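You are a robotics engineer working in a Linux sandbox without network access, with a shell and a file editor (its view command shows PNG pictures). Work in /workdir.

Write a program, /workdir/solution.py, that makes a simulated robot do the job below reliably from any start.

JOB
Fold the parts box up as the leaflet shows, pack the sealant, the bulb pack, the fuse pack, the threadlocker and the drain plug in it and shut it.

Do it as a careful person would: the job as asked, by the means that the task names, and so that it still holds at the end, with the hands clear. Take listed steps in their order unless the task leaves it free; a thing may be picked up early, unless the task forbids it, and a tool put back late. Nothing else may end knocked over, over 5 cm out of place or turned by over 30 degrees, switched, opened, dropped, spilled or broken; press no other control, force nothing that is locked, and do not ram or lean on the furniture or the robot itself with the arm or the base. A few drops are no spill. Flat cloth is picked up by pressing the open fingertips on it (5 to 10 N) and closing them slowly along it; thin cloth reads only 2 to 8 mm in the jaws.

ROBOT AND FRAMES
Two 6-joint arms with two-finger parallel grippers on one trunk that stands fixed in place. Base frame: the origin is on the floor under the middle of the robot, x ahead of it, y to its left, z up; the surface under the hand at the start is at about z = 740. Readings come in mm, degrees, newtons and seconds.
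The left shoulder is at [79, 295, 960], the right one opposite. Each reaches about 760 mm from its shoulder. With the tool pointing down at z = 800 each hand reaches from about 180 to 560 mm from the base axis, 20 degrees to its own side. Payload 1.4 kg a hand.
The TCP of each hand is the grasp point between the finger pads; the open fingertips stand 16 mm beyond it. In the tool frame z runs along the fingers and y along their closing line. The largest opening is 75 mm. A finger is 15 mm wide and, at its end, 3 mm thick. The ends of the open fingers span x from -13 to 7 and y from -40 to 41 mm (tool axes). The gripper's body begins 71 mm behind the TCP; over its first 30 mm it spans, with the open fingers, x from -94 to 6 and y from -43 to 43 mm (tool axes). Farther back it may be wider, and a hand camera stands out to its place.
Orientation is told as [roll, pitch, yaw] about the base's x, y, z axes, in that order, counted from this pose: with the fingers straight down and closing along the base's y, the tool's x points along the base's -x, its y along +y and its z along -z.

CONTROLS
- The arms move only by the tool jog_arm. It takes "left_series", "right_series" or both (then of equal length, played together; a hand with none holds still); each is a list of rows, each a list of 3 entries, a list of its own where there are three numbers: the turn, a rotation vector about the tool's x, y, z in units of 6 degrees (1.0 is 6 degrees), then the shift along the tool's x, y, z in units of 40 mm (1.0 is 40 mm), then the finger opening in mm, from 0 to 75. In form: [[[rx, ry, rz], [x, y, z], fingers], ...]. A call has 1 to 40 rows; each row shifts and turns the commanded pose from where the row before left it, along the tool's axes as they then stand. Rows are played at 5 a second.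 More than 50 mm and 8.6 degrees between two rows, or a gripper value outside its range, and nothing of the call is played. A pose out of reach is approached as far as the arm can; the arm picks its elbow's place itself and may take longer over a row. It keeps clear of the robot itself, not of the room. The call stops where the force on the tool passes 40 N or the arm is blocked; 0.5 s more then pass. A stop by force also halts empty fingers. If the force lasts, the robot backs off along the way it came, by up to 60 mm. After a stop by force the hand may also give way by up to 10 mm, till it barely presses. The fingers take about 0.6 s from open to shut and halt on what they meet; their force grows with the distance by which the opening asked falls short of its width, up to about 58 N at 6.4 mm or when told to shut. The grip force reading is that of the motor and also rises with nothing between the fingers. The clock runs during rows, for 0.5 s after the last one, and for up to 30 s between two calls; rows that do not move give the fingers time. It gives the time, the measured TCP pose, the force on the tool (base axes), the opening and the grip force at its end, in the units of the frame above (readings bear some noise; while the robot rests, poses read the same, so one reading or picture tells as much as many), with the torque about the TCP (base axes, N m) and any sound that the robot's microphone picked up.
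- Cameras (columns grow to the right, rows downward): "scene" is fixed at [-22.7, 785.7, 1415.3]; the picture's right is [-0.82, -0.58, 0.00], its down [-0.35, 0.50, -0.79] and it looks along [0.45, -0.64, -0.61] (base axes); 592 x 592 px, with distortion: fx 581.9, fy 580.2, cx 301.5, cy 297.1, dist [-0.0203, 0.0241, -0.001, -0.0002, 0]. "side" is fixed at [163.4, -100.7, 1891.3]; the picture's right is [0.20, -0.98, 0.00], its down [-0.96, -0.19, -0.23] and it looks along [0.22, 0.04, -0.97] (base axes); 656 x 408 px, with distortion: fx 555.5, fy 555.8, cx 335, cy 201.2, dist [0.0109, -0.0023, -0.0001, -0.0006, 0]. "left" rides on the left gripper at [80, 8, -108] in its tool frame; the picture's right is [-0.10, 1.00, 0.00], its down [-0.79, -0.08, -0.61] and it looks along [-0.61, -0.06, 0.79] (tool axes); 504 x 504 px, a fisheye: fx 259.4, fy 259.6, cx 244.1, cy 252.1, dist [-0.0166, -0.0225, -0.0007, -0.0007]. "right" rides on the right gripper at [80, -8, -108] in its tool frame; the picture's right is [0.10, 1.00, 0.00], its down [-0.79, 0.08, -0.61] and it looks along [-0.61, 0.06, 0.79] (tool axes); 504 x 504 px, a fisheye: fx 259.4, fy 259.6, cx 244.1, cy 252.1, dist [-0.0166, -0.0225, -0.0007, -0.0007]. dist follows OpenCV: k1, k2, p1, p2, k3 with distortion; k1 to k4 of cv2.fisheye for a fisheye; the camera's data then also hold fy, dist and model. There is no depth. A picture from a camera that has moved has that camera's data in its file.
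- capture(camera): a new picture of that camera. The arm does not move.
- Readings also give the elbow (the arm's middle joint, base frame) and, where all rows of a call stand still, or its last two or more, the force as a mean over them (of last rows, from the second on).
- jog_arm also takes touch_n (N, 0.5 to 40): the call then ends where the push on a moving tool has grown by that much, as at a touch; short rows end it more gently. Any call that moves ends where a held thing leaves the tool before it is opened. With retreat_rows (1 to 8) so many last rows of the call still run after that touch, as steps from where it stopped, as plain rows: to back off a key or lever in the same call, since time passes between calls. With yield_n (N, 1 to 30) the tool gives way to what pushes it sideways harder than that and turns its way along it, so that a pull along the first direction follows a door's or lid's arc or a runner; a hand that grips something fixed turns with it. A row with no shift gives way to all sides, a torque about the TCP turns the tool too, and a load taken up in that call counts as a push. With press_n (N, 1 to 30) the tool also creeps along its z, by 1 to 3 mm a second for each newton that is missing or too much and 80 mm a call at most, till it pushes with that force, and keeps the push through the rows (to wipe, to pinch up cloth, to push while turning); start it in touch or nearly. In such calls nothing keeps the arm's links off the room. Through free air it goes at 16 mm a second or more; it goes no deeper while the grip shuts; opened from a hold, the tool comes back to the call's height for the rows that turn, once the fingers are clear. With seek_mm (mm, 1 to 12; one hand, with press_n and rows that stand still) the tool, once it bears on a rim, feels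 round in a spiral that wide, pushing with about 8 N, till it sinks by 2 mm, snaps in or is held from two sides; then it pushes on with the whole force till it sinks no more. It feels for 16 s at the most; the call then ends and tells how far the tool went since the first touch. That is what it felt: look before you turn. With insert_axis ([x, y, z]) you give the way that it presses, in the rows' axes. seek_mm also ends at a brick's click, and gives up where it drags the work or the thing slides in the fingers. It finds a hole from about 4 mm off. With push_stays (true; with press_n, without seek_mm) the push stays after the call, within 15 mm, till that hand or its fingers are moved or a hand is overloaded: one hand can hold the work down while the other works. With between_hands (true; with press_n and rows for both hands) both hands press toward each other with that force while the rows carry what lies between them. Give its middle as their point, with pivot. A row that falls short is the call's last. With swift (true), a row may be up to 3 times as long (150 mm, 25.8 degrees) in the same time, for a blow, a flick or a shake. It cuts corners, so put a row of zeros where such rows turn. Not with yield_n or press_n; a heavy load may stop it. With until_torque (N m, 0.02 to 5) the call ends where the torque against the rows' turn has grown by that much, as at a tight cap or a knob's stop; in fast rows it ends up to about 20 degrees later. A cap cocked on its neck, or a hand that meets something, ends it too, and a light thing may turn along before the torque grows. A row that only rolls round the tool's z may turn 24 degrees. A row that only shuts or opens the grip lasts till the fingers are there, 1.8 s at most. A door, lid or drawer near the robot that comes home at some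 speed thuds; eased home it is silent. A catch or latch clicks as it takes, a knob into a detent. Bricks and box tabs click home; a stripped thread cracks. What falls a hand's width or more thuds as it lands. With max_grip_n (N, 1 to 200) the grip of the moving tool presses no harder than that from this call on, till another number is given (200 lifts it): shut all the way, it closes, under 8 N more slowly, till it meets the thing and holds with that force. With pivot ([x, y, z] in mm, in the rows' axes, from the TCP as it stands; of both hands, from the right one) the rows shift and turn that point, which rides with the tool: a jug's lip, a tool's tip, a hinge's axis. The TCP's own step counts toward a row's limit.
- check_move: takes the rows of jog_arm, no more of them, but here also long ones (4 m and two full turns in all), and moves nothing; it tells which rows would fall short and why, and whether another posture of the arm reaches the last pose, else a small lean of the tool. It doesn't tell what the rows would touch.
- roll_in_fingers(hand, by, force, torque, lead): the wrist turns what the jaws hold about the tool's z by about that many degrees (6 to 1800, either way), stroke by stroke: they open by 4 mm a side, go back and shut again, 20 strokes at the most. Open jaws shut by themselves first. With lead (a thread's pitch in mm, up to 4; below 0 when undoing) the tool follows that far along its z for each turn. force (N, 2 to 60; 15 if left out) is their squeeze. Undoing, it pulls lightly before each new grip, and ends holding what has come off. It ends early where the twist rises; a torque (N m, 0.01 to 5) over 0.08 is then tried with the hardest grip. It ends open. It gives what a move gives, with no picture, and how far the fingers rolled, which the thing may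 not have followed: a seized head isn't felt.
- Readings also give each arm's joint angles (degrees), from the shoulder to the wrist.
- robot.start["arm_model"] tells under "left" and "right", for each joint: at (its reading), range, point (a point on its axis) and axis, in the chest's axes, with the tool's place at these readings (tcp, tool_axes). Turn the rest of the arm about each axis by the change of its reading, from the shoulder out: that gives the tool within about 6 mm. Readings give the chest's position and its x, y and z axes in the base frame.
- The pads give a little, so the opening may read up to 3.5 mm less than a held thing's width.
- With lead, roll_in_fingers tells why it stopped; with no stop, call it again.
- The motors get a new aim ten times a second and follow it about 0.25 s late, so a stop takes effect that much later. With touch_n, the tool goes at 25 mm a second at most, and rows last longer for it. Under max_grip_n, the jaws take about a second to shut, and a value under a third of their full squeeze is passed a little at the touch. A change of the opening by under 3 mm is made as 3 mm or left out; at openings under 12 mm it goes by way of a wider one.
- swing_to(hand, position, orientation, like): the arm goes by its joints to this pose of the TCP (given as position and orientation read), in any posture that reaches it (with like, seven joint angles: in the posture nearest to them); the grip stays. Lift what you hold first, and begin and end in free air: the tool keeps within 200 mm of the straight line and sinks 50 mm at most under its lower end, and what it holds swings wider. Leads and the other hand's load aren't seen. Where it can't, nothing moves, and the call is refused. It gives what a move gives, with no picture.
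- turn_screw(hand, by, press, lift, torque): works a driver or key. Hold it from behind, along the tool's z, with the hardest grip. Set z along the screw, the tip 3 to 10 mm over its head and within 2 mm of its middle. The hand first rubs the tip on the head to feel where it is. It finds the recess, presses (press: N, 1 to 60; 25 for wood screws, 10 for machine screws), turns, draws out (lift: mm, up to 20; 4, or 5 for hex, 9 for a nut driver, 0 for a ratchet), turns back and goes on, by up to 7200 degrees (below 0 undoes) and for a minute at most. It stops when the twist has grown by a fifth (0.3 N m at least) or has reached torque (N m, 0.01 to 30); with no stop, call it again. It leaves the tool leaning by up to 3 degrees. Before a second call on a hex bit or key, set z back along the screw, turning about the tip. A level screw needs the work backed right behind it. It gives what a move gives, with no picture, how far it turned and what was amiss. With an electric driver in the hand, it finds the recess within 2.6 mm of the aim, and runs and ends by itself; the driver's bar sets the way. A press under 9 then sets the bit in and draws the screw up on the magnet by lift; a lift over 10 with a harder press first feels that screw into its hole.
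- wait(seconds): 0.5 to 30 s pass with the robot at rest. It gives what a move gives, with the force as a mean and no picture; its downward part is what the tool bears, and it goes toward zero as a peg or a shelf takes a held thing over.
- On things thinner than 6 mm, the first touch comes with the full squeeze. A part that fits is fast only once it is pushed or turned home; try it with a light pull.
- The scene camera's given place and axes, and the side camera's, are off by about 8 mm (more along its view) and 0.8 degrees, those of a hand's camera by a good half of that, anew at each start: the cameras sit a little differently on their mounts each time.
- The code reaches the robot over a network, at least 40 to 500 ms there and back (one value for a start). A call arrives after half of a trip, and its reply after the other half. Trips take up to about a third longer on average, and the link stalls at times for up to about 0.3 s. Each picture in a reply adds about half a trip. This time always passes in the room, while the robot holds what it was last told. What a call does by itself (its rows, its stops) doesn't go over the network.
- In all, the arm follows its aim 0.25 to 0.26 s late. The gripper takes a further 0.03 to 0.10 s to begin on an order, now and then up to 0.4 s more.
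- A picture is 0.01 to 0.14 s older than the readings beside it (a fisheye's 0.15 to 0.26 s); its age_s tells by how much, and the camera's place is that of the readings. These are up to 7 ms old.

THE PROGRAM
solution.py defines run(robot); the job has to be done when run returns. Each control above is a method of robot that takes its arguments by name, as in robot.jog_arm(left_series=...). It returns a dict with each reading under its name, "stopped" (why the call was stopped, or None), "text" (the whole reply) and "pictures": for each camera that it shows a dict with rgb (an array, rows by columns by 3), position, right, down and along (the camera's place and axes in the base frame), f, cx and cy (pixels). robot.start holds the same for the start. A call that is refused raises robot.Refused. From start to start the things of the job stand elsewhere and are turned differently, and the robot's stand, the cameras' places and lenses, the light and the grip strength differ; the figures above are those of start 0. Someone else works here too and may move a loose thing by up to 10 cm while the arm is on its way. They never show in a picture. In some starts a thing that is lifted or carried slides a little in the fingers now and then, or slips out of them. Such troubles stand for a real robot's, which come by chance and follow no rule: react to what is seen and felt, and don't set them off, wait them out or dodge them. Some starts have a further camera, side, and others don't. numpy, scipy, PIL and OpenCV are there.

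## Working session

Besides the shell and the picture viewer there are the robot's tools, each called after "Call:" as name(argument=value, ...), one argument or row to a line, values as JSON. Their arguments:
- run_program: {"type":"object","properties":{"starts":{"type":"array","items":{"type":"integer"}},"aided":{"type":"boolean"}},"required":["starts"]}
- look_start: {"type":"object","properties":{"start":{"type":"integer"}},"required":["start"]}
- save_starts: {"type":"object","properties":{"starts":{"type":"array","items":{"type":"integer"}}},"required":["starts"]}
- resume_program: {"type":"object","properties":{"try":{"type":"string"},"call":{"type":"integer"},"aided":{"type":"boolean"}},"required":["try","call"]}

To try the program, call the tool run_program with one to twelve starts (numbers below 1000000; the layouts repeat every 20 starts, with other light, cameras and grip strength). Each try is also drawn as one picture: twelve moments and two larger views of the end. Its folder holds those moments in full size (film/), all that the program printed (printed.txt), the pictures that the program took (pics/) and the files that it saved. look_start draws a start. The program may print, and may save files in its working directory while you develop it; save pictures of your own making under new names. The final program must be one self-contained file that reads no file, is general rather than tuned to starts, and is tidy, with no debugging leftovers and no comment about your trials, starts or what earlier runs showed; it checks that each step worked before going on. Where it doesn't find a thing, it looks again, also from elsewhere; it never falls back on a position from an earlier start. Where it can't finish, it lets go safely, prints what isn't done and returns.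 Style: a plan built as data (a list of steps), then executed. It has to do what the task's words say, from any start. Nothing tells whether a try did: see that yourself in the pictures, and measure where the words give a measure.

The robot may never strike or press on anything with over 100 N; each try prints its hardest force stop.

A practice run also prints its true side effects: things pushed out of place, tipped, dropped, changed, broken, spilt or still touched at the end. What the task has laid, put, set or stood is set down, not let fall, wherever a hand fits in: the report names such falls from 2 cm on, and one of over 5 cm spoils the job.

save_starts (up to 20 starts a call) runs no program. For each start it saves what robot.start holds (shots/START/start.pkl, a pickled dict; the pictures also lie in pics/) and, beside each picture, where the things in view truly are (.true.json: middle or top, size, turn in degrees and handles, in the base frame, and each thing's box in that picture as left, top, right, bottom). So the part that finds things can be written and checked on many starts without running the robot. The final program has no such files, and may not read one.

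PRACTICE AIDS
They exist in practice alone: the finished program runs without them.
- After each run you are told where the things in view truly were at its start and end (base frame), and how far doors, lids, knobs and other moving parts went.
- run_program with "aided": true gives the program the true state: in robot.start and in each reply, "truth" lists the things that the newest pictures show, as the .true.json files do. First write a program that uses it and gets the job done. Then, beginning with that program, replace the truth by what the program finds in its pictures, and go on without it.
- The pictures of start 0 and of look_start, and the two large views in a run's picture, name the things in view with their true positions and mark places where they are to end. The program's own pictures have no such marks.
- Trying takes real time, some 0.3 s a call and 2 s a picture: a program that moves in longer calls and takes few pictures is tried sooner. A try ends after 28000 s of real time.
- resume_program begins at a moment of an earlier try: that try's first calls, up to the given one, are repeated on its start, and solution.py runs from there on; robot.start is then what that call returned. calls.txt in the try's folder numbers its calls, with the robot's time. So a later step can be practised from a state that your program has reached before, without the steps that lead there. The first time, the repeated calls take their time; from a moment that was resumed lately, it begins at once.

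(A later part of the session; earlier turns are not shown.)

Call:
run_program(
  starts=[3,5,7,10,15,18],
  aided=true,
)

```text
start 3: the program ran to its end; ended at 1267 s after 497 calls; force stops 0; side effects: none; picture: runs/075_start3/film.png
truly, at the start (base frame, mm): parts box middle [343.0, -167.0, 741.0], turned 3.0 degrees; sealant middle [563.0, -510.0, 751.0], turned 130.0 degrees; parts box inside top [343.0, -165.0, 743.0], turned 3.0 degrees; bulb pack middle [400.0, -453.0, 751.0], turned -69.0 degrees; fuse pack middle [684.0, -387.0, 749.0], turned 164.0 degrees; threadlocker middle [479.0, 202.0, 750.0], turned 177.0 degrees; drain plug middle [560.0, 269.0, 751.0], turned 148.0 degrees; parts box front wall middle [348.0, -275.0, 741.0], turned to -0.0 degrees (shut 90.0, open 0.0); parts box wall top middle [349.0, -305.0, 741.0], turned to -0.0 degrees (shut 90.0, open 0.0); parts box left front ear middle [220.0, -280.0, 741.0], turned to -0.0 degrees (shut 90.0, open 0.0); parts box inner wall middle [350.0, -334.0, 741.0], turned to -0.0 degrees (shut 90.0, open 0.0); parts box left side middle [215.0, -172.0, 741.0], turned to 0.0 degrees (shut 90.0, open 0.0); parts box right front ear middle [476.0, -269.0, 741.0], turned to -0.0 degrees (shut 90.0, open 0.0); parts box right side middle [471.0, -161.0, 741.0], turned to 0.0 degrees (shut 90.0, open 0.0); parts box lid flap middle [330.0, 143.0, 741.0], turned to 0.0 degrees (shut 90.0, open 0.0); parts box back wall middle [338.0, -59.0, 741.0], turned to -0.0 degrees (shut 90.0, open 0.0)
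truly, at the end (base frame, mm): parts box middle [382.0, -24.0, 741.0], turned 1.0 degrees; sealant middle [363.0, 23.0, 754.0], turned -180.0 degrees; parts box inside top [382.0, -22.0, 743.0], turned 1.0 degrees; bulb pack middle [385.0, -47.0, 754.0], turned 91.0 degrees; fuse pack middle [333.0, -47.0, 752.0], turned -179.0 degrees; threadlocker middle [434.0, 1.0, 753.0], turned 91.0 degrees; drain plug middle [332.0, -5.0, 754.0], turned 1.0 degrees; parts box wall top middle [384.0, -103.0, 795.0], turned to 90.3 degrees (shut 90.0, open 0.0); parts box left front ear middle [311.0, -104.0, 768.0], turned to 89.6 degrees (shut 90.0, open 0.0); parts box front wall middle [384.0, -106.0, 768.0], turned to 89.5 degrees (shut 90.0, open 0.0); parts box inner wall middle [384.0, -99.0, 768.0], turned to 90.2 degrees (shut 90.0, open 0.0); parts box lid flap middle [383.0, -95.0, 773.0], turned to 86.3 degrees (shut 90.0, open 0.0); parts box right front ear middle [456.0, -101.0, 768.0], turned to 89.6 degrees (shut 90.0, open 0.0); parts box back wall middle [381.0, 59.0, 768.0], turned to 87.6 degrees (shut 90.0, open 0.0); parts box left back ear middle [309.0, 53.0, 768.0], turned to 89.5 degrees (shut 90.0, open 0.0); parts box right back ear middle [453.0, 56.0, 768.0], turned to 89.5 degrees (shut 90.0, open 0.0)
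truly, parts that move: parts box front wall turns from 90 (shut) to 0 (open) degrees: -0 at the start, -0.1 to 90.5 on the way, 89.5 at the end; parts box wall top turns from 90 (shut) to 0 (open) degrees: -0 at the start, -0 to 97.9 on the way, 90.3 at the end; parts box left front ear turns from 90 (shut) to 0 (open) degrees: -0 at the start, -68.8 to 151.3 on the way, 89.6 at the end; parts box inner wall turns from 90 (shut) to 0 (open) degrees: -0 at the start, -0 to 111.8 on the way, 90.2 at the end; parts box left side turns from 90 (shut) to 0 (open) degrees: 0 at the start, 0 to 159.2 on the way, 90 at the end; parts box right front ear turns from 90 (shut) to 0 (open) degrees: -0 at the start, -69.6 to 150.9 on the way, 89.6 at the end; parts box right side turns from 90 (shut) to 0 (open) degrees: 0 at the start, 0 to 159.3 on the way, 90.4 at the end; parts box lid flap turns from 90 (shut) to 0 (open) degrees: 0 at the start, 0 to 115.6 on the way, 86.3 at the end
fails [9] left [] t 1267

start 5: the program ran to its end; ended at 1415 s after 613 calls; force stops 1, the hardest at 40 N; side effects: none; picture: runs/075_start5/film.png
truly, at the start (base frame, mm): parts box middle [446.0, 86.0, 741.0], turned 23.0 degrees; sealant middle [748.0, -242.0, 751.0], turned -82.0 degrees; parts box inside top [445.0, 87.0, 743.0], turned 23.0 degrees; bulb pack middle [456.0, -261.0, 751.0], turned -22.0 degrees; fuse pack middle [652.0, -153.0, 749.0], turned -112.0 degrees; threadlocker middle [724.0, 477.0, 750.0], turned 104.0 degrees; drain plug middle [539.0, 408.0, 751.0], turned -82.0 degrees; parts box back wall middle [403.0, 185.0, 741.0], turned to -0.0 degrees (shut 90.0, open 0.0); parts box left back ear middle [286.0, 135.0, 741.0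], turned to 0.0 degrees (shut 90.0, open 0.0); parts box lid middle [363.0, 280.0, 741.0], turned to 0.0 degrees (shut 90.0, open 0.0); parts box left lid wing middle [254.0, 237.0, 741.0], turned to 0.0 degrees (shut 90.0, open 0.0); parts box left side middle [328.0, 36.0, 741.0], turned to 0.0 degrees (shut 90.0, open 0.0); parts box right back ear middle [521.0, 235.0, 741.0], turned to 0.0 degrees (shut 90.0, open 0.0); parts box right lid wing middle [470.0, 329.0, 741.0], turned to 0.0 degrees (shut 90.0, open 0.0); parts box right side middle [564.0, 136.0, 741.0], turned to 0.0 degrees (shut 90.0, open 0.0); parts box lid flap middle [324.0, 371.0, 741.0], turned to 0.0 degrees (shut 90.0, open 0.0)
truly, at the end (base frame, mm): parts box middle [381.0, -18.0, 741.0], turned 3.0 degrees; sealant middle [359.0, 8.0, 754.0], turned 19.0 degrees; parts box inside top [381.0, -16.0, 743.0], turned 3.0 degrees; bulb pack middle [387.0, -39.0, 754.0], turned 93.0 degrees; fuse pack middle [334.0, -58.0, 752.0], turned -178.0 degrees; threadlocker middle [433.0, -30.0, 753.0], turned -97.0 degrees; drain plug middle [334.0, -27.0, 754.0], turned -71.0 degrees; parts box lid middle [377.0, 61.0, 852.0], turned to 64.5 degrees (shut 90.0, open 0.0); parts box wall top middle [385.0, -96.0, 794.0], turned to 93.5 degrees (shut 90.0, open 0.0); parts box left front ear middle [314.0, -100.0, 767.0], turned to 89.6 degrees (shut 90.0, open 0.0); parts box front wall middle [386.0, -99.0, 768.0], turned to 89.5 degrees (shut 90.0, open 0.0); parts box inner wall middle [385.0, -92.0, 768.0], turned to 85.7 degrees (shut 90.0, open 0.0); parts box left lid wing middle [285.0, 37.0, 846.0], turned to 102.0 degrees (shut 90.0, open 0.0); parts box back wall middle [376.0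, 80.0, 763.0], turned to 52.5 degrees (shut 90.0, open 0.0); parts box left back ear middle [306.0, 58.0, 767.0], turned to 88.5 degrees (shut 90.0, open 0.0); parts box lid flap middle [380.0, 5.0, 919.0], turned to 65.4 degrees (shut 90.0, open 0.0)
truly, parts that move: parts box back wall turns from 90 (shut) to 0 (open) degrees: -0 at the start, -1.2 to 52.5 on the way, 52.5 at the end; parts box left back ear turns from 90 (shut) to 0 (open) degrees: 0 at the start, -73.4 to 155.1 on the way, 88.5 at the end; parts box lid turns from 90 (shut) to 0 (open) degrees: 0 at the start, -0.4 to 104.3 on the way, 64.5 at the end; parts box left lid wing turns from 90 (shut) to 0 (open) degrees: 0 at the start, 0 to 172 on the way, 102 at the end; parts box left side turns from 90 (shut) to 0 (open) degrees: 0 at the start, 0 to 159.3 on the way, 91.4 at the end; parts box right back ear turns from 90 (shut) to 0 (open) degrees: 0 at the start, -73.5 to 154.7 on the way, 88.5 at the end; parts box right lid wing turns from 90 (shut) to 0 (open) degrees: 0 at the start, 0 to 172 on the way, 98.2 at the end; parts box right side turns from 90 (shut) to 0 (open) degrees: 0 at the start, 0 to 159.4 on the way, 91.1 at the end
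fails [8, 28, 28, 28, 28] left tuck the lid in t 1415

start 7: the program ran to its end; ended at 320 s after 133 calls; force stops 0; side effects: none; picture: runs/075_start7/film.png
truly, at the start (base frame, mm): parts box middle [304.0, 31.0, 741.0], turned 30.0 degrees; sealant middle [280.0, -279.0, 751.0], turned 176.0 degrees; parts box inside top [303.0, 32.0, 743.0], turned 30.0 degrees; bulb pack middle [453.0, -206.0, 751.0], turned 13.0 degrees; fuse pack middle [643.0, -234.0, 749.0], turned 91.0 degrees; threadlocker middle [225.0, 573.0, 750.0], turned -4.0 degrees; drain plug middle [395.0, 497.0, 751.0], turned 39.0 degrees; parts box right back ear middle [360.0, 189.0, 741.0], turned to 0.0 degrees (shut 90.0, open 0.0); parts box right lid wing middle [297.0, 276.0, 741.0], turned to 0.0 degrees (shut 90.0, open 0.0); parts box back wall middle [250.0, 124.0, 741.0], turned to -0.0 degrees (shut 90.0, open 0.0); parts box lid middle [197.0, 213.0, 741.0], turned to -0.0 degrees (shut 90.0, open 0.0); parts box right side middle [415.0, 96.0, 741.0], turned to 0.0 degrees (shut 90.0, open 0.0); parts box lid flap middle [148.0, 298.0, 741.0], turned to 0.0 degrees (shut 90.0, open 0.0); leaflet middle [614.0, 165.0, 873.0], turned -84.0 degrees; parts box left back ear middle [139.0, 59.0, 741.0], turned to 0.0 degrees (shut 90.0, open 0.0); parts box left lid wing middle [94.0, 157.0, 741.0], turned to 0.0 degrees (shut 90.0, open 0.0)
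truly, at the end (base frame, mm): parts box middle [309.0, 33.0, 741.0], turned 31.0 degrees; sealant middle [337.0, -383.0, 751.0], turned 179.0 degrees; parts box inside top [308.0, 34.0, 743.0], turned 31.0 degrees; bulb pack middle [450.0, -383.0, 751.0], turned 0.0 degrees; fuse pack middle [643.0, -234.0, 749.0], turned 91.0 degrees; threadlocker middle [225.0, 573.0, 750.0], turned -4.0 degrees; drain plug middle [395.0, 497.0, 751.0], turned 39.0 degrees; parts box right lid wing middle [298.0, 277.0, 742.0], turned to 0.0 degrees (shut 90.0, open 0.0); parts box right back ear middle [362.0, 191.0, 742.0], turned to 0.0 degrees (shut 90.0, open 0.0); parts box lid middle [199.0, 213.0, 741.0], turned to -0.0 degrees (shut 90.0, open 0.0); parts box lid flap middle [148.0, 297.0, 742.0], turned to 0.0 degrees (shut 90.0, open 0.0); parts box back wall middle [253.0, 125.0, 741.0], turned to 0.0 degrees (shut 90.0, open 0.0); parts box left front ear middle [256.0, -125.0, 742.0], turned to -0.0 degrees (shut 90.0, open 0.0); parts box inner wall middle [396.0, -110.0, 742.0], turned to 0.0 degrees (shut 90.0, open 0.0); parts box right side middle [418.0, 100.0, 742.0], turned to 0.0 degrees (shut 90.0, open 0.0); parts box wall top middle [381.0, -85.0, 742.0], turned to -0.1 degrees (shut 90.0, open 0.0)
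truly, parts that move: parts box right back ear turns from 90 (shut) to 0 (open) degrees: 0 at the start, 0 to 0 on the way, 0 at the end; parts box right lid wing turns from 90 (shut) to 0 (open) degrees: 0 at the start, 0 to 0 on the way, 0 at the end; parts box back wall turns from 90 (shut) to 0 (open) degrees: -0 at the start, -0 to -0 on the way, 0 at the end; parts box lid turns from 90 (shut) to 0 (open) degrees: -0 at the start, -0 to -0 on the way, -0 at the end; parts box right side turns from 90 (shut) to 0 (open) degrees: 0 at the start, 0 to 0 on the way, 0 at the end; parts box lid flap turns from 90 (shut) to 0 (open) degrees: 0 at the start, 0 to 0 on the way, 0 at the end; parts box left back ear turns from 90 (shut) to 0 (open) degrees: 0 at the start, 0 to 0 on the way, 0 at the end; parts box left lid wing turns from 90 (shut) to 0 (open) degrees: 0 at the start, 0 to 0 on the way, 0 at the end
fails [1, 1, 1, 1] left make room and bring the blank near t 320

start 10: the program ran to its end; ended at 1515 s after 575 calls; force stops 1, the hardest at 41 N; side effects: kit box left back ear is still touched; kit box left dust is still touched; picture: runs/075_start10/film.png
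truly, at the start (base frame, mm): parts box middle [468.0, -142.0, 741.0], turned 26.0 degrees; sealant middle [396.0, -414.0, 751.0], turned 17.0 degrees; parts box inside top [468.0, -140.0, 743.0], turned 26.0 degrees; bulb pack middle [552.0, -448.0, 751.0], turned 150.0 degrees; fuse pack middle [702.0, -467.0, 749.0], turned 85.0 degrees; threadlocker middle [547.0, 233.0, 750.0], turned -17.0 degrees; drain plug middle [670.0, 329.0, 751.0], turned -179.0 degrees; parts box lid flap middle [334.0, 138.0, 741.0], turned to 0.0 degrees (shut 90.0, open 0.0); parts box lid middle [377.0, 49.0, 741.0], turned to 0.0 degrees (shut 90.0, open 0.0); parts box left lid wing middle [269.0, 1.0, 741.0], turned to 0.0 degrees (shut 90.0, open 0.0); parts box right lid wing middle [481.0, 103.0, 741.0], turned to 0.0 degrees (shut 90.0, open 0.0); parts box back wall middle [421.0, -44.0, 741.0], turned to -0.0 degrees (shut 90.0, open 0.0); parts box left back ear middle [306.0, -100.0, 741.0], turned to 0.0 degrees (shut 90.0, open 0.0); parts box right back ear middle [537.0, 11.0, 741.0], turned to 0.0 degrees (shut 90.0, open 0.0); parts box left side middle [353.0, -197.0, 741.0], turned to 0.0 degrees (shut 90.0, open 0.0); parts box right side middle [584.0, -86.0, 741.0], turned to 0.0 degrees (shut 90.0, open 0.0)
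truly, at the end (base frame, mm): parts box middle [357.0, -83.0, 741.0], turned 21.0 degrees; sealant middle [297.0, -52.0, 754.0], turned 19.0 degrees; parts box inside top [356.0, -81.0, 743.0], turned 21.0 degrees; bulb pack middle [366.0, -108.0, 754.0], turned -73.0 degrees; fuse pack middle [316.0, -119.0, 752.0], turned -160.0 degrees; threadlocker middle [412.0, -75.0, 753.0], turned -71.0 degrees; drain plug middle [308.0, -82.0, 754.0], turned 110.0 degrees; parts box left back ear middle [260.0, -34.0, 768.0], turned to 85.6 degrees (shut 90.0, open 0.0); parts box back wall middle [319.0, 14.0, 756.0], turned to 32.2 degrees (shut 90.0, open 0.0); parts box lid middle [299.0, 65.0, 839.0], turned to 32.9 degrees (shut 90.0, open 0.0); parts box left lid wing middle [210.0, 13.0, 851.0], turned to 75.1 degrees (shut 90.0, open 0.0); parts box right back ear middle [395.0, 17.0, 768.0], turned to 89.4 degrees (shut 90.0, open 0.0); parts box left side middle [262.0, -119.0, 768.0], turned to 90.1 degrees (shut 90.0, open 0.0); parts box right lid wing middle [396.0, 85.0, 851.0], turned to 89.1 degrees (shut 90.0, open 0.0); parts box lid flap middle [292.0, 83.0, 926.0], turned to 61.8 degrees (shut 90.0, open 0.0); parts box right side middle [451.0, -46.0, 768.0], turned to 91.0 degrees (shut 90.0, open 0.0)
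truly, parts that move: parts box lid flap turns from 90 (shut) to 0 (open) degrees: 0 at the start, 0 to 116.1 on the way, 61.8 at the end; parts box lid turns from 90 (shut) to 0 (open) degrees: 0 at the start, -0.4 to 79.5 on the way, 32.9 at the end; parts box left lid wing turns from 90 (shut) to 0 (open) degrees: 0 at the start, 0 to 172 on the way, 75.1 at the end; parts box right lid wing turns from 90 (shut) to 0 (open) degrees: 0 at the start, 0 to 172 on the way, 89.1 at the end; parts box back wall turns from 90 (shut) to 0 (open) degrees: -0 at the start, -1 to 80.6 on the way, 32.2 at the end; parts box left back ear turns from 90 (shut) to 0 (open) degrees: 0 at the start, -73.7 to 155.3 on the way, 85.6 at the end; parts box right back ear turns from 90 (shut) to 0 (open) degrees: 0 at the start, -72.4 to 155.8 on the way, 89.4 at the end; parts box left side turns from 90 (shut) to 0 (open) degrees: 0 at the start, 0 to 159.4 on the way, 90.1 at the end
 59, in attempt
    ok=super().attempt(step)
  File "/tmp/all_4162.py", line 1984, in attempt
    self.fold(step) if isinstance(step, Fold) else getattr(self, step.action)(*step.how)
    ~~~~~~~~~^^^^^^
  File "/tmp/all_4162.py", line 1964, in fold
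    self.settle()
    ~~~~~~~~~~~^^
  File "/tmp/all_4162.py", line 1943, in settle
    self.folder.slide_to_station()
    ~~~~~~~~~~~~~~~~~~~~~~~~~~~~^^
  File "/tmp/all_4162.py", line 1279, in slide_to_station
    spots = {arm: self.spot_to_slide(role) for role, arm in self.arms.items()}
                  ~~~~~~~~~~~~~~~~~~^^^^^^
  File "/tmp/all_4162.py", line 1274, in spot_to_slide
    return max(((x, y, pitch, turned) for name, y in SPOTS[role] if apply(frames[name], (0, y, 0))[2] < 4
                for x in (0, -45, 45) for pitch in (15, 30, 45) for turned in (0, 25, 50, 75, -25)), key=ease)
ValueError: max() iterable argument is empty

fails [4, 28, 28, 29] left None t 1514

start 15: the program ran to its end; ended at 1262 s after 507 calls; force stops 0; side effects: none; picture: runs/075_start15/film.png
truly, at the start (base frame, mm): parts box middle [373.0, -148.0, 741.0], turned -14.0 degrees; sealant middle [467.0, -458.0, 751.0], turned 56.0 degrees; parts box inside top [373.0, -147.0, 743.0], turned -14.0 degrees; bulb pack middle [693.0, -339.0, 751.0], turned -76.0 degrees; fuse pack middle [293.0, -442.0, 749.0], turned -126.0 degrees; threadlocker middle [496.0, 308.0, 750.0], turned -16.0 degrees; drain plug middle [257.0, 165.0, 751.0], turned 86.0 degrees; parts box left back ear middle [274.0, -14.0, 741.0], turned to 0.0 degrees (shut 90.0, open 0.0); parts box inner wall middle [334.0, -311.0, 741.0], turned to -0.0 degrees (shut 90.0, open 0.0); parts box wall top middle [341.0, -283.0, 741.0], turned to -0.0 degrees (shut 90.0, open 0.0); parts box front wall middle [348.0, -253.0, 741.0], turned to -0.0 degrees (shut 90.0, open 0.0); parts box left lid wing middle [309.0, 88.0, 741.0], turned to 0.0 degrees (shut 90.0, open 0.0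); parts box right front ear middle [472.0, -283.0, 741.0], turned to -0.0 degrees (shut 90.0, open 0.0); parts box back wall middle [398.0, -43.0, 741.0], turned to -0.0 degrees (shut 90.0, open 0.0); parts box left side middle [248.0, -118.0, 741.0], turned to 0.0 degrees (shut 90.0, open 0.0); parts box lid middle [423.0, 57.0, 741.0], turned to 0.0 degrees (shut 90.0, open 0.0)
truly, at the end (base frame, mm): parts box middle [384.0, -27.0, 741.0], turned 2.0 degrees; sealant middle [364.0, 13.0, 758.0], turned -10.0 degrees; parts box inside top [384.0, -26.0, 743.0], turned 2.0 degrees; bulb pack middle [386.0, -43.0, 754.0], turned 91.0 degrees; fuse pack middle [336.0, -47.0, 752.0], turned -178.0 degrees; threadlocker middle [436.0, -29.0, 753.0], turned -88.0 degrees; drain plug middle [329.0, -7.0, 754.0], turned 90.0 degrees; parts box wall top middle [387.0, -106.0, 795.0], turned to 89.5 degrees (shut 90.0, open 0.0); parts box left front ear middle [315.0, -108.0, 768.0], turned to 89.6 degrees (shut 90.0, open 0.0); parts box front wall middle [387.0, -109.0, 768.0], turned to 89.5 degrees (shut 90.0, open 0.0); parts box inner wall middle [387.0, -102.0, 769.0], turned to 89.7 degrees (shut 90.0, open 0.0); parts box lid flap middle [387.0, -97.0, 766.0], turned to 85.1 degrees (shut 90.0, open 0.0); parts box right front ear middle [459.0, -104.0, 768.0], turned to 89.6 degrees (shut 90.0, open 0.0); parts box back wall middle [382.0, 55.0, 768.0], turned to 87.8 degrees (shut 90.0, open 0.0); parts box left back ear middle [310.0, 49.0, 768.0], turned to 89.5 degrees (shut 90.0, open 0.0); parts box lid middle [384.0, -20.0, 791.0], turned to 94.7 degrees (shut 90.0, open 0.0)
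truly, parts that move: parts box left back ear turns from 90 (shut) to 0 (open) degrees: 0 at the start, -71.8 to 155.3 on the way, 89.5 at the end; parts box inner wall turns from 90 (shut) to 0 (open) degrees: -0 at the start, -0 to 110.8 on the way, 89.7 at the end; parts box wall top turns from 90 (shut) to 0 (open) degrees: -0 at the start, -0.3 to 97.7 on the way, 89.5 at the end; parts box front wall turns from 90 (shut) to 0 (open) degrees: -0 at the start, -0.1 to 90.5 on the way, 89.5 at the end; parts box left lid wing turns from 90 (shut) to 0 (open) degrees: 0 at the start, 0 to 172 on the way, 95.5 at the end; parts box right front ear turns from 90 (shut) to 0 (open) degrees: -0 at the start, -68.4 to 151 on the way, 89.6 at the end; parts box back wall turns from 90 (shut) to 0 (open) degrees: -0 at the start, -1.2 to 87.8 on the way, 87.8 at the end; parts box left side turns from 90 (shut) to 0 (open) degrees: 0 at the start, 0 to 158.8 on the way, 90 at the end
fails [9] left [] t 1262

start 18: the program ran to its end; ended at 692 s after 246 calls; force stops 0; side effects: none; picture: runs/075_start18/film.png
truly, at the start (base frame, mm): parts box middle [433.0, 39.0, 741.0], turned -176.0 degrees; sealant middle [579.0, -342.0, 751.0], turned 100.0 degrees; parts box inside top [433.0, 37.0, 743.0], turned -176.0 degrees; bulb pack middle [504.0, -471.0, 751.0], turned 134.0 degrees; fuse pack middle [667.0, -386.0, 749.0], turned 82.0 degrees; threadlocker middle [654.0, 346.0, 750.0], turned -84.0 degrees; drain plug middle [594.0, 447.0, 751.0], turned -119.0 degrees; parts box inner wall middle [422.0, 206.0, 741.0], turned to -0.0 degrees (shut 90.0, open 0.0); parts box lid flap middle [452.0, -271.0, 741.0], turned to 0.0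 degrees (shut 90.0, open 0.0); parts box wall top middle [424.0, 176.0, 741.0], turned to -0.0 degrees (shut 90.0, open 0.0); parts box right lid wing middle [329.0, -183.0, 741.0], turned to 0.0 degrees (shut 90.0, open 0.0); parts box front wall middle [426.0, 147.0, 741.0], turned to -0.0 degrees (shut 90.0, open 0.0); parts box right front ear middle [298.0, 138.0, 741.0], turned to -0.0 degrees (shut 90.0, open 0.0); parts box lid middle [446.0, -172.0, 741.0], turned to 0.0 degrees (shut 90.0, open 0.0)
truly, at the end (base frame, mm): parts box middle [392.0, 31.0, 742.0], turned -180.0 degrees; sealant middle [380.0, -425.0, 751.0], turned -180.0 degrees; parts box inside top [392.0, 30.0, 743.0], turned -180.0 degrees; bulb pack middle [504.0, -471.0, 751.0], turned 134.0 degrees; fuse pack middle [667.0, -386.0, 749.0], turned 82.0 degrees; threadlocker middle [654.0, 346.0, 750.0], turned -84.0 degrees; drain plug middle [594.0, 447.0, 751.0], turned -119.0 degrees; parts box lid flap middle [394.0, -277.0, 749.0], turned to 19.4 degrees (shut 90.0, open 0.0); parts box inner wall middle [391.0, 197.0, 752.0], turned to 21.1 degrees (shut 90.0, open 0.0); parts box right lid wing middle [277.0, -184.0, 747.0], turned to 15.8 degrees (shut 90.0, open 0.0); parts box lid middle [393.0, -180.0, 741.0], turned to -0.0 degrees (shut 90.0, open 0.0); parts box wall top middle [392.0, 170.0, 742.0], turned to 2.6 degrees (shut 90.0, open 0.0); parts box front wall middle [392.0, 140.0, 742.0], turned to 0.0 degrees (shut 90.0, open 0.0); parts box right front ear middle [264.0, 138.0, 744.0], turned to 0.0 degrees (shut 90.0, open 0.0); parts box left lid wing middle [510.0, -183.0, 748.0], turned to 19.0 degrees (shut 90.0, open 0.0); parts box left front ear middle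 [509.0, 133.0, 770.0], turned to -39.0 degrees (shut 90.0, open 0.0)
truly, parts that move: parts box inner wall turns from 90 (shut) to 0 (open) degrees: -0 at the start, -0 to 51.1 on the way, 21.1 at the end; parts box lid flap turns from 90 (shut) to 0 (open) degrees: 0 at the start, 0 to 46.4 on the way, 19.4 at the end; parts box wall top turns from 90 (shut) to 0 (open) degrees: -0 at the start, -0.1 to 4.9 on the way, 2.6 at the end; parts box right lid wing turns from 90 (shut) to 0 (open) degrees: 0 at the start, 0 to 42.4 on the way, 15.8 at the end; parts box front wall turns from 90 (shut) to 0 (open) degrees: -0 at the start, -0.1 to 0.7 on the way, 0 at the end; parts box right front ear turns from 90 (shut) to 0 (open) degrees: -0 at the start, -0 to -0 on the way, 0 at the end; parts box lid turns from 90 (shut) to 0 (open) degrees: 0 at the start, 0 to 0 on the way, -0 at the end; parts box right side turns from 90 (shut) to 0 (open) degrees: 0 at the start, 0 to 5.9 on the way, 5.9 at the end
fails [9, 9, 9, 9] left fold up the near side t 692
```

```bash
cd /workdir/dev && python notable.py 075 24
```

```text
== 075_start10
[4] @94 t276 break the crease of the far wing [379, -30] -1
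  FAILED
[17] @279 t782 press the tabs home [382, -30] -1
   SOUND 283 click, click
[21] @337 t909 pack the sealant [382, -30] -1
  #341 seal 0.72 at [426, -408] e[30, 6] 0
[28] @431 t1160 tuck the lid in [379, -35] -1
  #441 ok 92/0.77 e [0, -7]
   STOP 465 shut_lid:1599 stopped in row 1 (left hand): the force on the tool passed its limit at 41 N (the readings are from after the stop); the commanded pose is now t
  ! While trying to tuck the lid in: a move was cut short: stopped in row 1 (left hand): the force on the tool passed its limit at 41 N (the readings are from after the s
  FAILED
[28] @471 t1238 tuck the lid in [383, -28] -1
  #474 NO 108/0.58
  #476 NO 111/0.42
  #478 NO 113/0.53
  #478 NO 14/0.12 e [9, 188]
  #478 NO 18/0.05 e [2, 186]
  ! While trying to tuck the lid in: the box does not look as it should.
  FAILED
[28] @483 t1270 tuck the lid in [380, -30] -1
  #490 ok 90/0.75 e [0, 8]
[29] @519 t1341 press the lid home [384, -28] -1
  #523 NO 15/0.07 e [-8, 92]
  #525 NO 4/0.03 e [-11, 89]
  #527 NO 13/0.10 e [-3, 91]
  #527 NO 28/0.28 e [-8, -65]
  #527 NO 70/0.46 e [-10, -72] BW80(51) lid73(46)
  ! While trying to press the lid home: the box does not look as it should.
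  #530 NO 0/0.00 e [-10, 91] BW58(51)~15 lid35(46)~15
  #532 NO 1/0.03 e [-11, 91] BW52(54)~8 lid35(49)~13
  #534 NO 17/0.12 e [-3, 92] BW88(51) lid84(46)~14 flap88(64)
   IW24(23) FS20(17) FWi7(7) FWi26(22) flap19(18) FS96(95) NWi24(18) NS19(15) NS96(95) FBE87(87) NBE87(86) FFE87(87) NFE86(86) FW49(51) IW27(25) FW51(51) IW31(31) FW90(90) IW180(179) FW90(90) IW180(179) NWi98(98) FWi99(99) flap61(63) lid33(10) lid74(75) flap88(63) lid57(56) flap70(63) lid52(44) lid26(44) lid72(77) lid79(77) flap70(88)
== 075_start15
[9] @156 t424 fold up the near side [370, -39] -1
  FAILED
[17] @295 t780 press the tabs home [380, -36] 1
   SOUND 299 click, click
   IW24(23) FS19(17) FWi21(18) flap20(19) FS96(95) NWi23(19) NS24(16) NS87(86) NS87(86) NS96(95) FBE86(86) NBE87(87) FFE88(87) NFE87(86) FW43(49) IW36(26) FW50(50) IW30(31) FW90(90) IW180(179) FW90(90) IW180(179) NWi97(97) FWi99(99) flap62(64) lid14(10) lid85(88) lid95(95)
== 075_start18
[9] @153 t396 fold up the near side [389, 30] 0
  #175 NO 206/0.94 NS7(5)~3 NFE-22~15 NBE0(0)
  #177 NO 202/0.91 NS8(5)~3 NFE-25~15 NBE0(0)
  #179 NO 174/0.87 e [1, 3] NS7(5)~6 NFE-4~11 NBE1(0)~4
  #179 NO 205/0.94 NS8(5)~3 NFE-25~15 NBE-0(0)
  #179 NO 176/0.88 e [2, 3] NS7(5)~6 NFE-3~10 NBE1(0)~4
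  ! After trying to fold up the near side: the box does not look as it should.
  FAILED
[9] @179 t465 fold up the near side [391, 31] 0
  #196 NO 208/0.95 NS8(6)~3 NFE-25~15 NBE0(0)
  #198 NO 209/0.94 NS8(6)~3 NFE-25~15 NBE1(0)
  #200 NO 175/0.88 NS7(6)~7 NFE-2~11 NBE1(0)~4
  #200 NO 205/0.92 NS8(6)~3 NFE-25~15 NBE1(0)
  #200 NO 175/0.88 NS7(6)~7 NFE-2~10 NBE1(0)~4
  ! After trying to fold up the near side: the box does not look as it should.
  FAILED
[9] @200 t531 fold up the near side [391, 31] 0
  #218 NO 206/0.93 NS8(6)~3 NFE-25~15 NBE1(0)
  #220 NO 209/0.94 NS8(6)~3 NFE-25~15 NBE0(0)
  #222 NO 176/0.88 NS7(6)~7 NFE-4~12 NBE1(0)~4
  #222 NO 206/0.92 NS8(6)~3 NFE-22~15 NBE1(0)
  #222 NO 179/0.89 NS7(6)~7 NFE-2~10 NBE1(0)~4
  ! After trying to fold up the near side: the box does not look as it should.
  FAILED
[9] @222 t601 fold up the near side [391, 31] 0
  #238 NO 205/0.92 NS8(6)~3 NFE-22~15 NBE1(0)
  #240 NO 209/0.94 NS8(6)~3 NFE-22~15 NBE1(0)
  #242 NO 174/0.88 e [1, 3] NS8(6)~7 NFE-4~11 NBE1(0)~4
   IW26(24) FS18(17) FWi22(19) flap18(19) FS97(95) NWi22(16) NS11(5) NS7(5) NBE1(0) NS8(6) NBE1(0) NS8(6) NBE1(0) NS7(6) NBE1(0)
== 075_start3
[9] @150 t421 fold up the near side [371, -32] -1
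  FAILED
[15] @252 t716 break the crease of the wall top [381, -27] 2
  #262 NO 123/0.85 FW51(50) IW23(31)~13
[17] @294 t790 press the tabs home [379, -28] 2
   SOUND 298 click, click
   IW24(23) FS20(18) FWi24(19) flap20(20) FS97(95) NWi20(18) NS22(17) NS87(86) NS87(86) NS96(95) FBE87(86) NBE88(88) FFE89(86) NFE87(87) FW46(49) IW29(26) FW39(50) IW51(31) FW90(90) IW180(179) FW90(90) IW180(179) NWi98(97) FWi98(99) flap63(65) lid14(11) lid88(88) lid91(92)
== 075_start5
[8] @153 t396 break the crease of the near side [376, -30] 0
  FAILED
[16] @269 t699 roll the inner wall over the ears [382, -31] 
   SOUND 294 click, click
[27] @471 t1142 fold up the back wall [380, -24] 0
  #477 ok 79/0.62 e [2, -7] BW32 lid39(10)~4
[28] @477 t1163 tuck the lid in [384, -34] 1
  #487 ok 79/0.66 e [-1, -9]
   STOP 514 shut_lid:1599 stopped in row 3 (left hand): the force on the tool passed its limit at 40 N (the readings are from after the stop); the commanded pose is now t
  ! While trying to tuck the lid in: a move was cut short: stopped in row 3 (left hand): the force on the tool passed its limit at 40 N (the readings are from after the s
  FAILED
[28] @520 t1238 tuck the lid in [386, -30] 1
  #523 NO 119/0.59 e [-1, 2]
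  #525 NO 112/0.43 e [0, 3]
  #527 NO 118/0.54
  #527 NO 14/0.09 e [4, 196]
  #527 NO 15/0.04 e [-3, 199]
  ! While trying to tuck the lid in: the box does not look as it should.
  FAILED
[28] @532 t1266 tuck the lid in [384, -28] 0
  FAILED
[28] @569 t1328 tuck the lid in [387, -27] 1
  #599 NO 72/0.55 e [2, 7] BW88 lid71(83) flap88(58)
  #601 NO 52/0.42 e [2, 1] BW78~8 lid34(65)~8
  #603 ok 103/0.94 e [2, 8] BW62~4 lid57(65)~4
  #605 NO 55/0.44 e [1, 2] BW81~8 lid32(65)~8
  #607 NO 56/0.45 BW80~8 lid31(65)~8
  #609 ok 104/0.96 e [2, 9] BW63~4 lid57(65)~4
  FAILED
   IW24(23) FS16(14) FWi20(18) flap21(21) FS97(95) NWi21(19) NS5(2) NS5(2) NS25(21) NS96(95) FBE86(86) NBE86(86) FFE87(86) NFE87(87) FW41(48) IW38(26) FW51(50) IW29(31) FW90(90) IW180(179) FW90(90) IW180(179) NWi98(97) FWi99(98) flap64(66) lid74(75) flap88(66) lid56(56) lid52(44) lid44(44) lid69(70) lid58(56) lid53(62)
== 075_start7
[1] @62 t156 make room and bring the blank near [304, 30] 30
  ! While trying to make room and bring the blank near: a move was cut short: row 3 (row 3: the arm would meet the robot's body; short by 19.0 mm and 4.0 degrees).
  FAILED
[1] @99 t259 make room and bring the blank near [304, 30] 30
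  ! While trying to make room and bring the blank near: a move was cut short: row 3 (row 3: the arm would meet the robot's body; short by 21.0 mm and 4.0 degrees).
  FAILED
[1] @109 t274 make room and bring the blank near [304, 30] 3
  ! While trying to make room and bring the blank near: a move was cut short: row 3 (row 3: the arm would meet the robot's body; short by 20.0 mm and 4.0 degrees).
  FAILED
[1] @119 t290 make room and bring the blank near [304, 30] 3
  ! While trying to make room and bring the blank near: a move was cut short: row 3 (row 3: the arm would meet the robot's body; short by 21.0 mm and 4.0 degrees).
  FAILED
   
```

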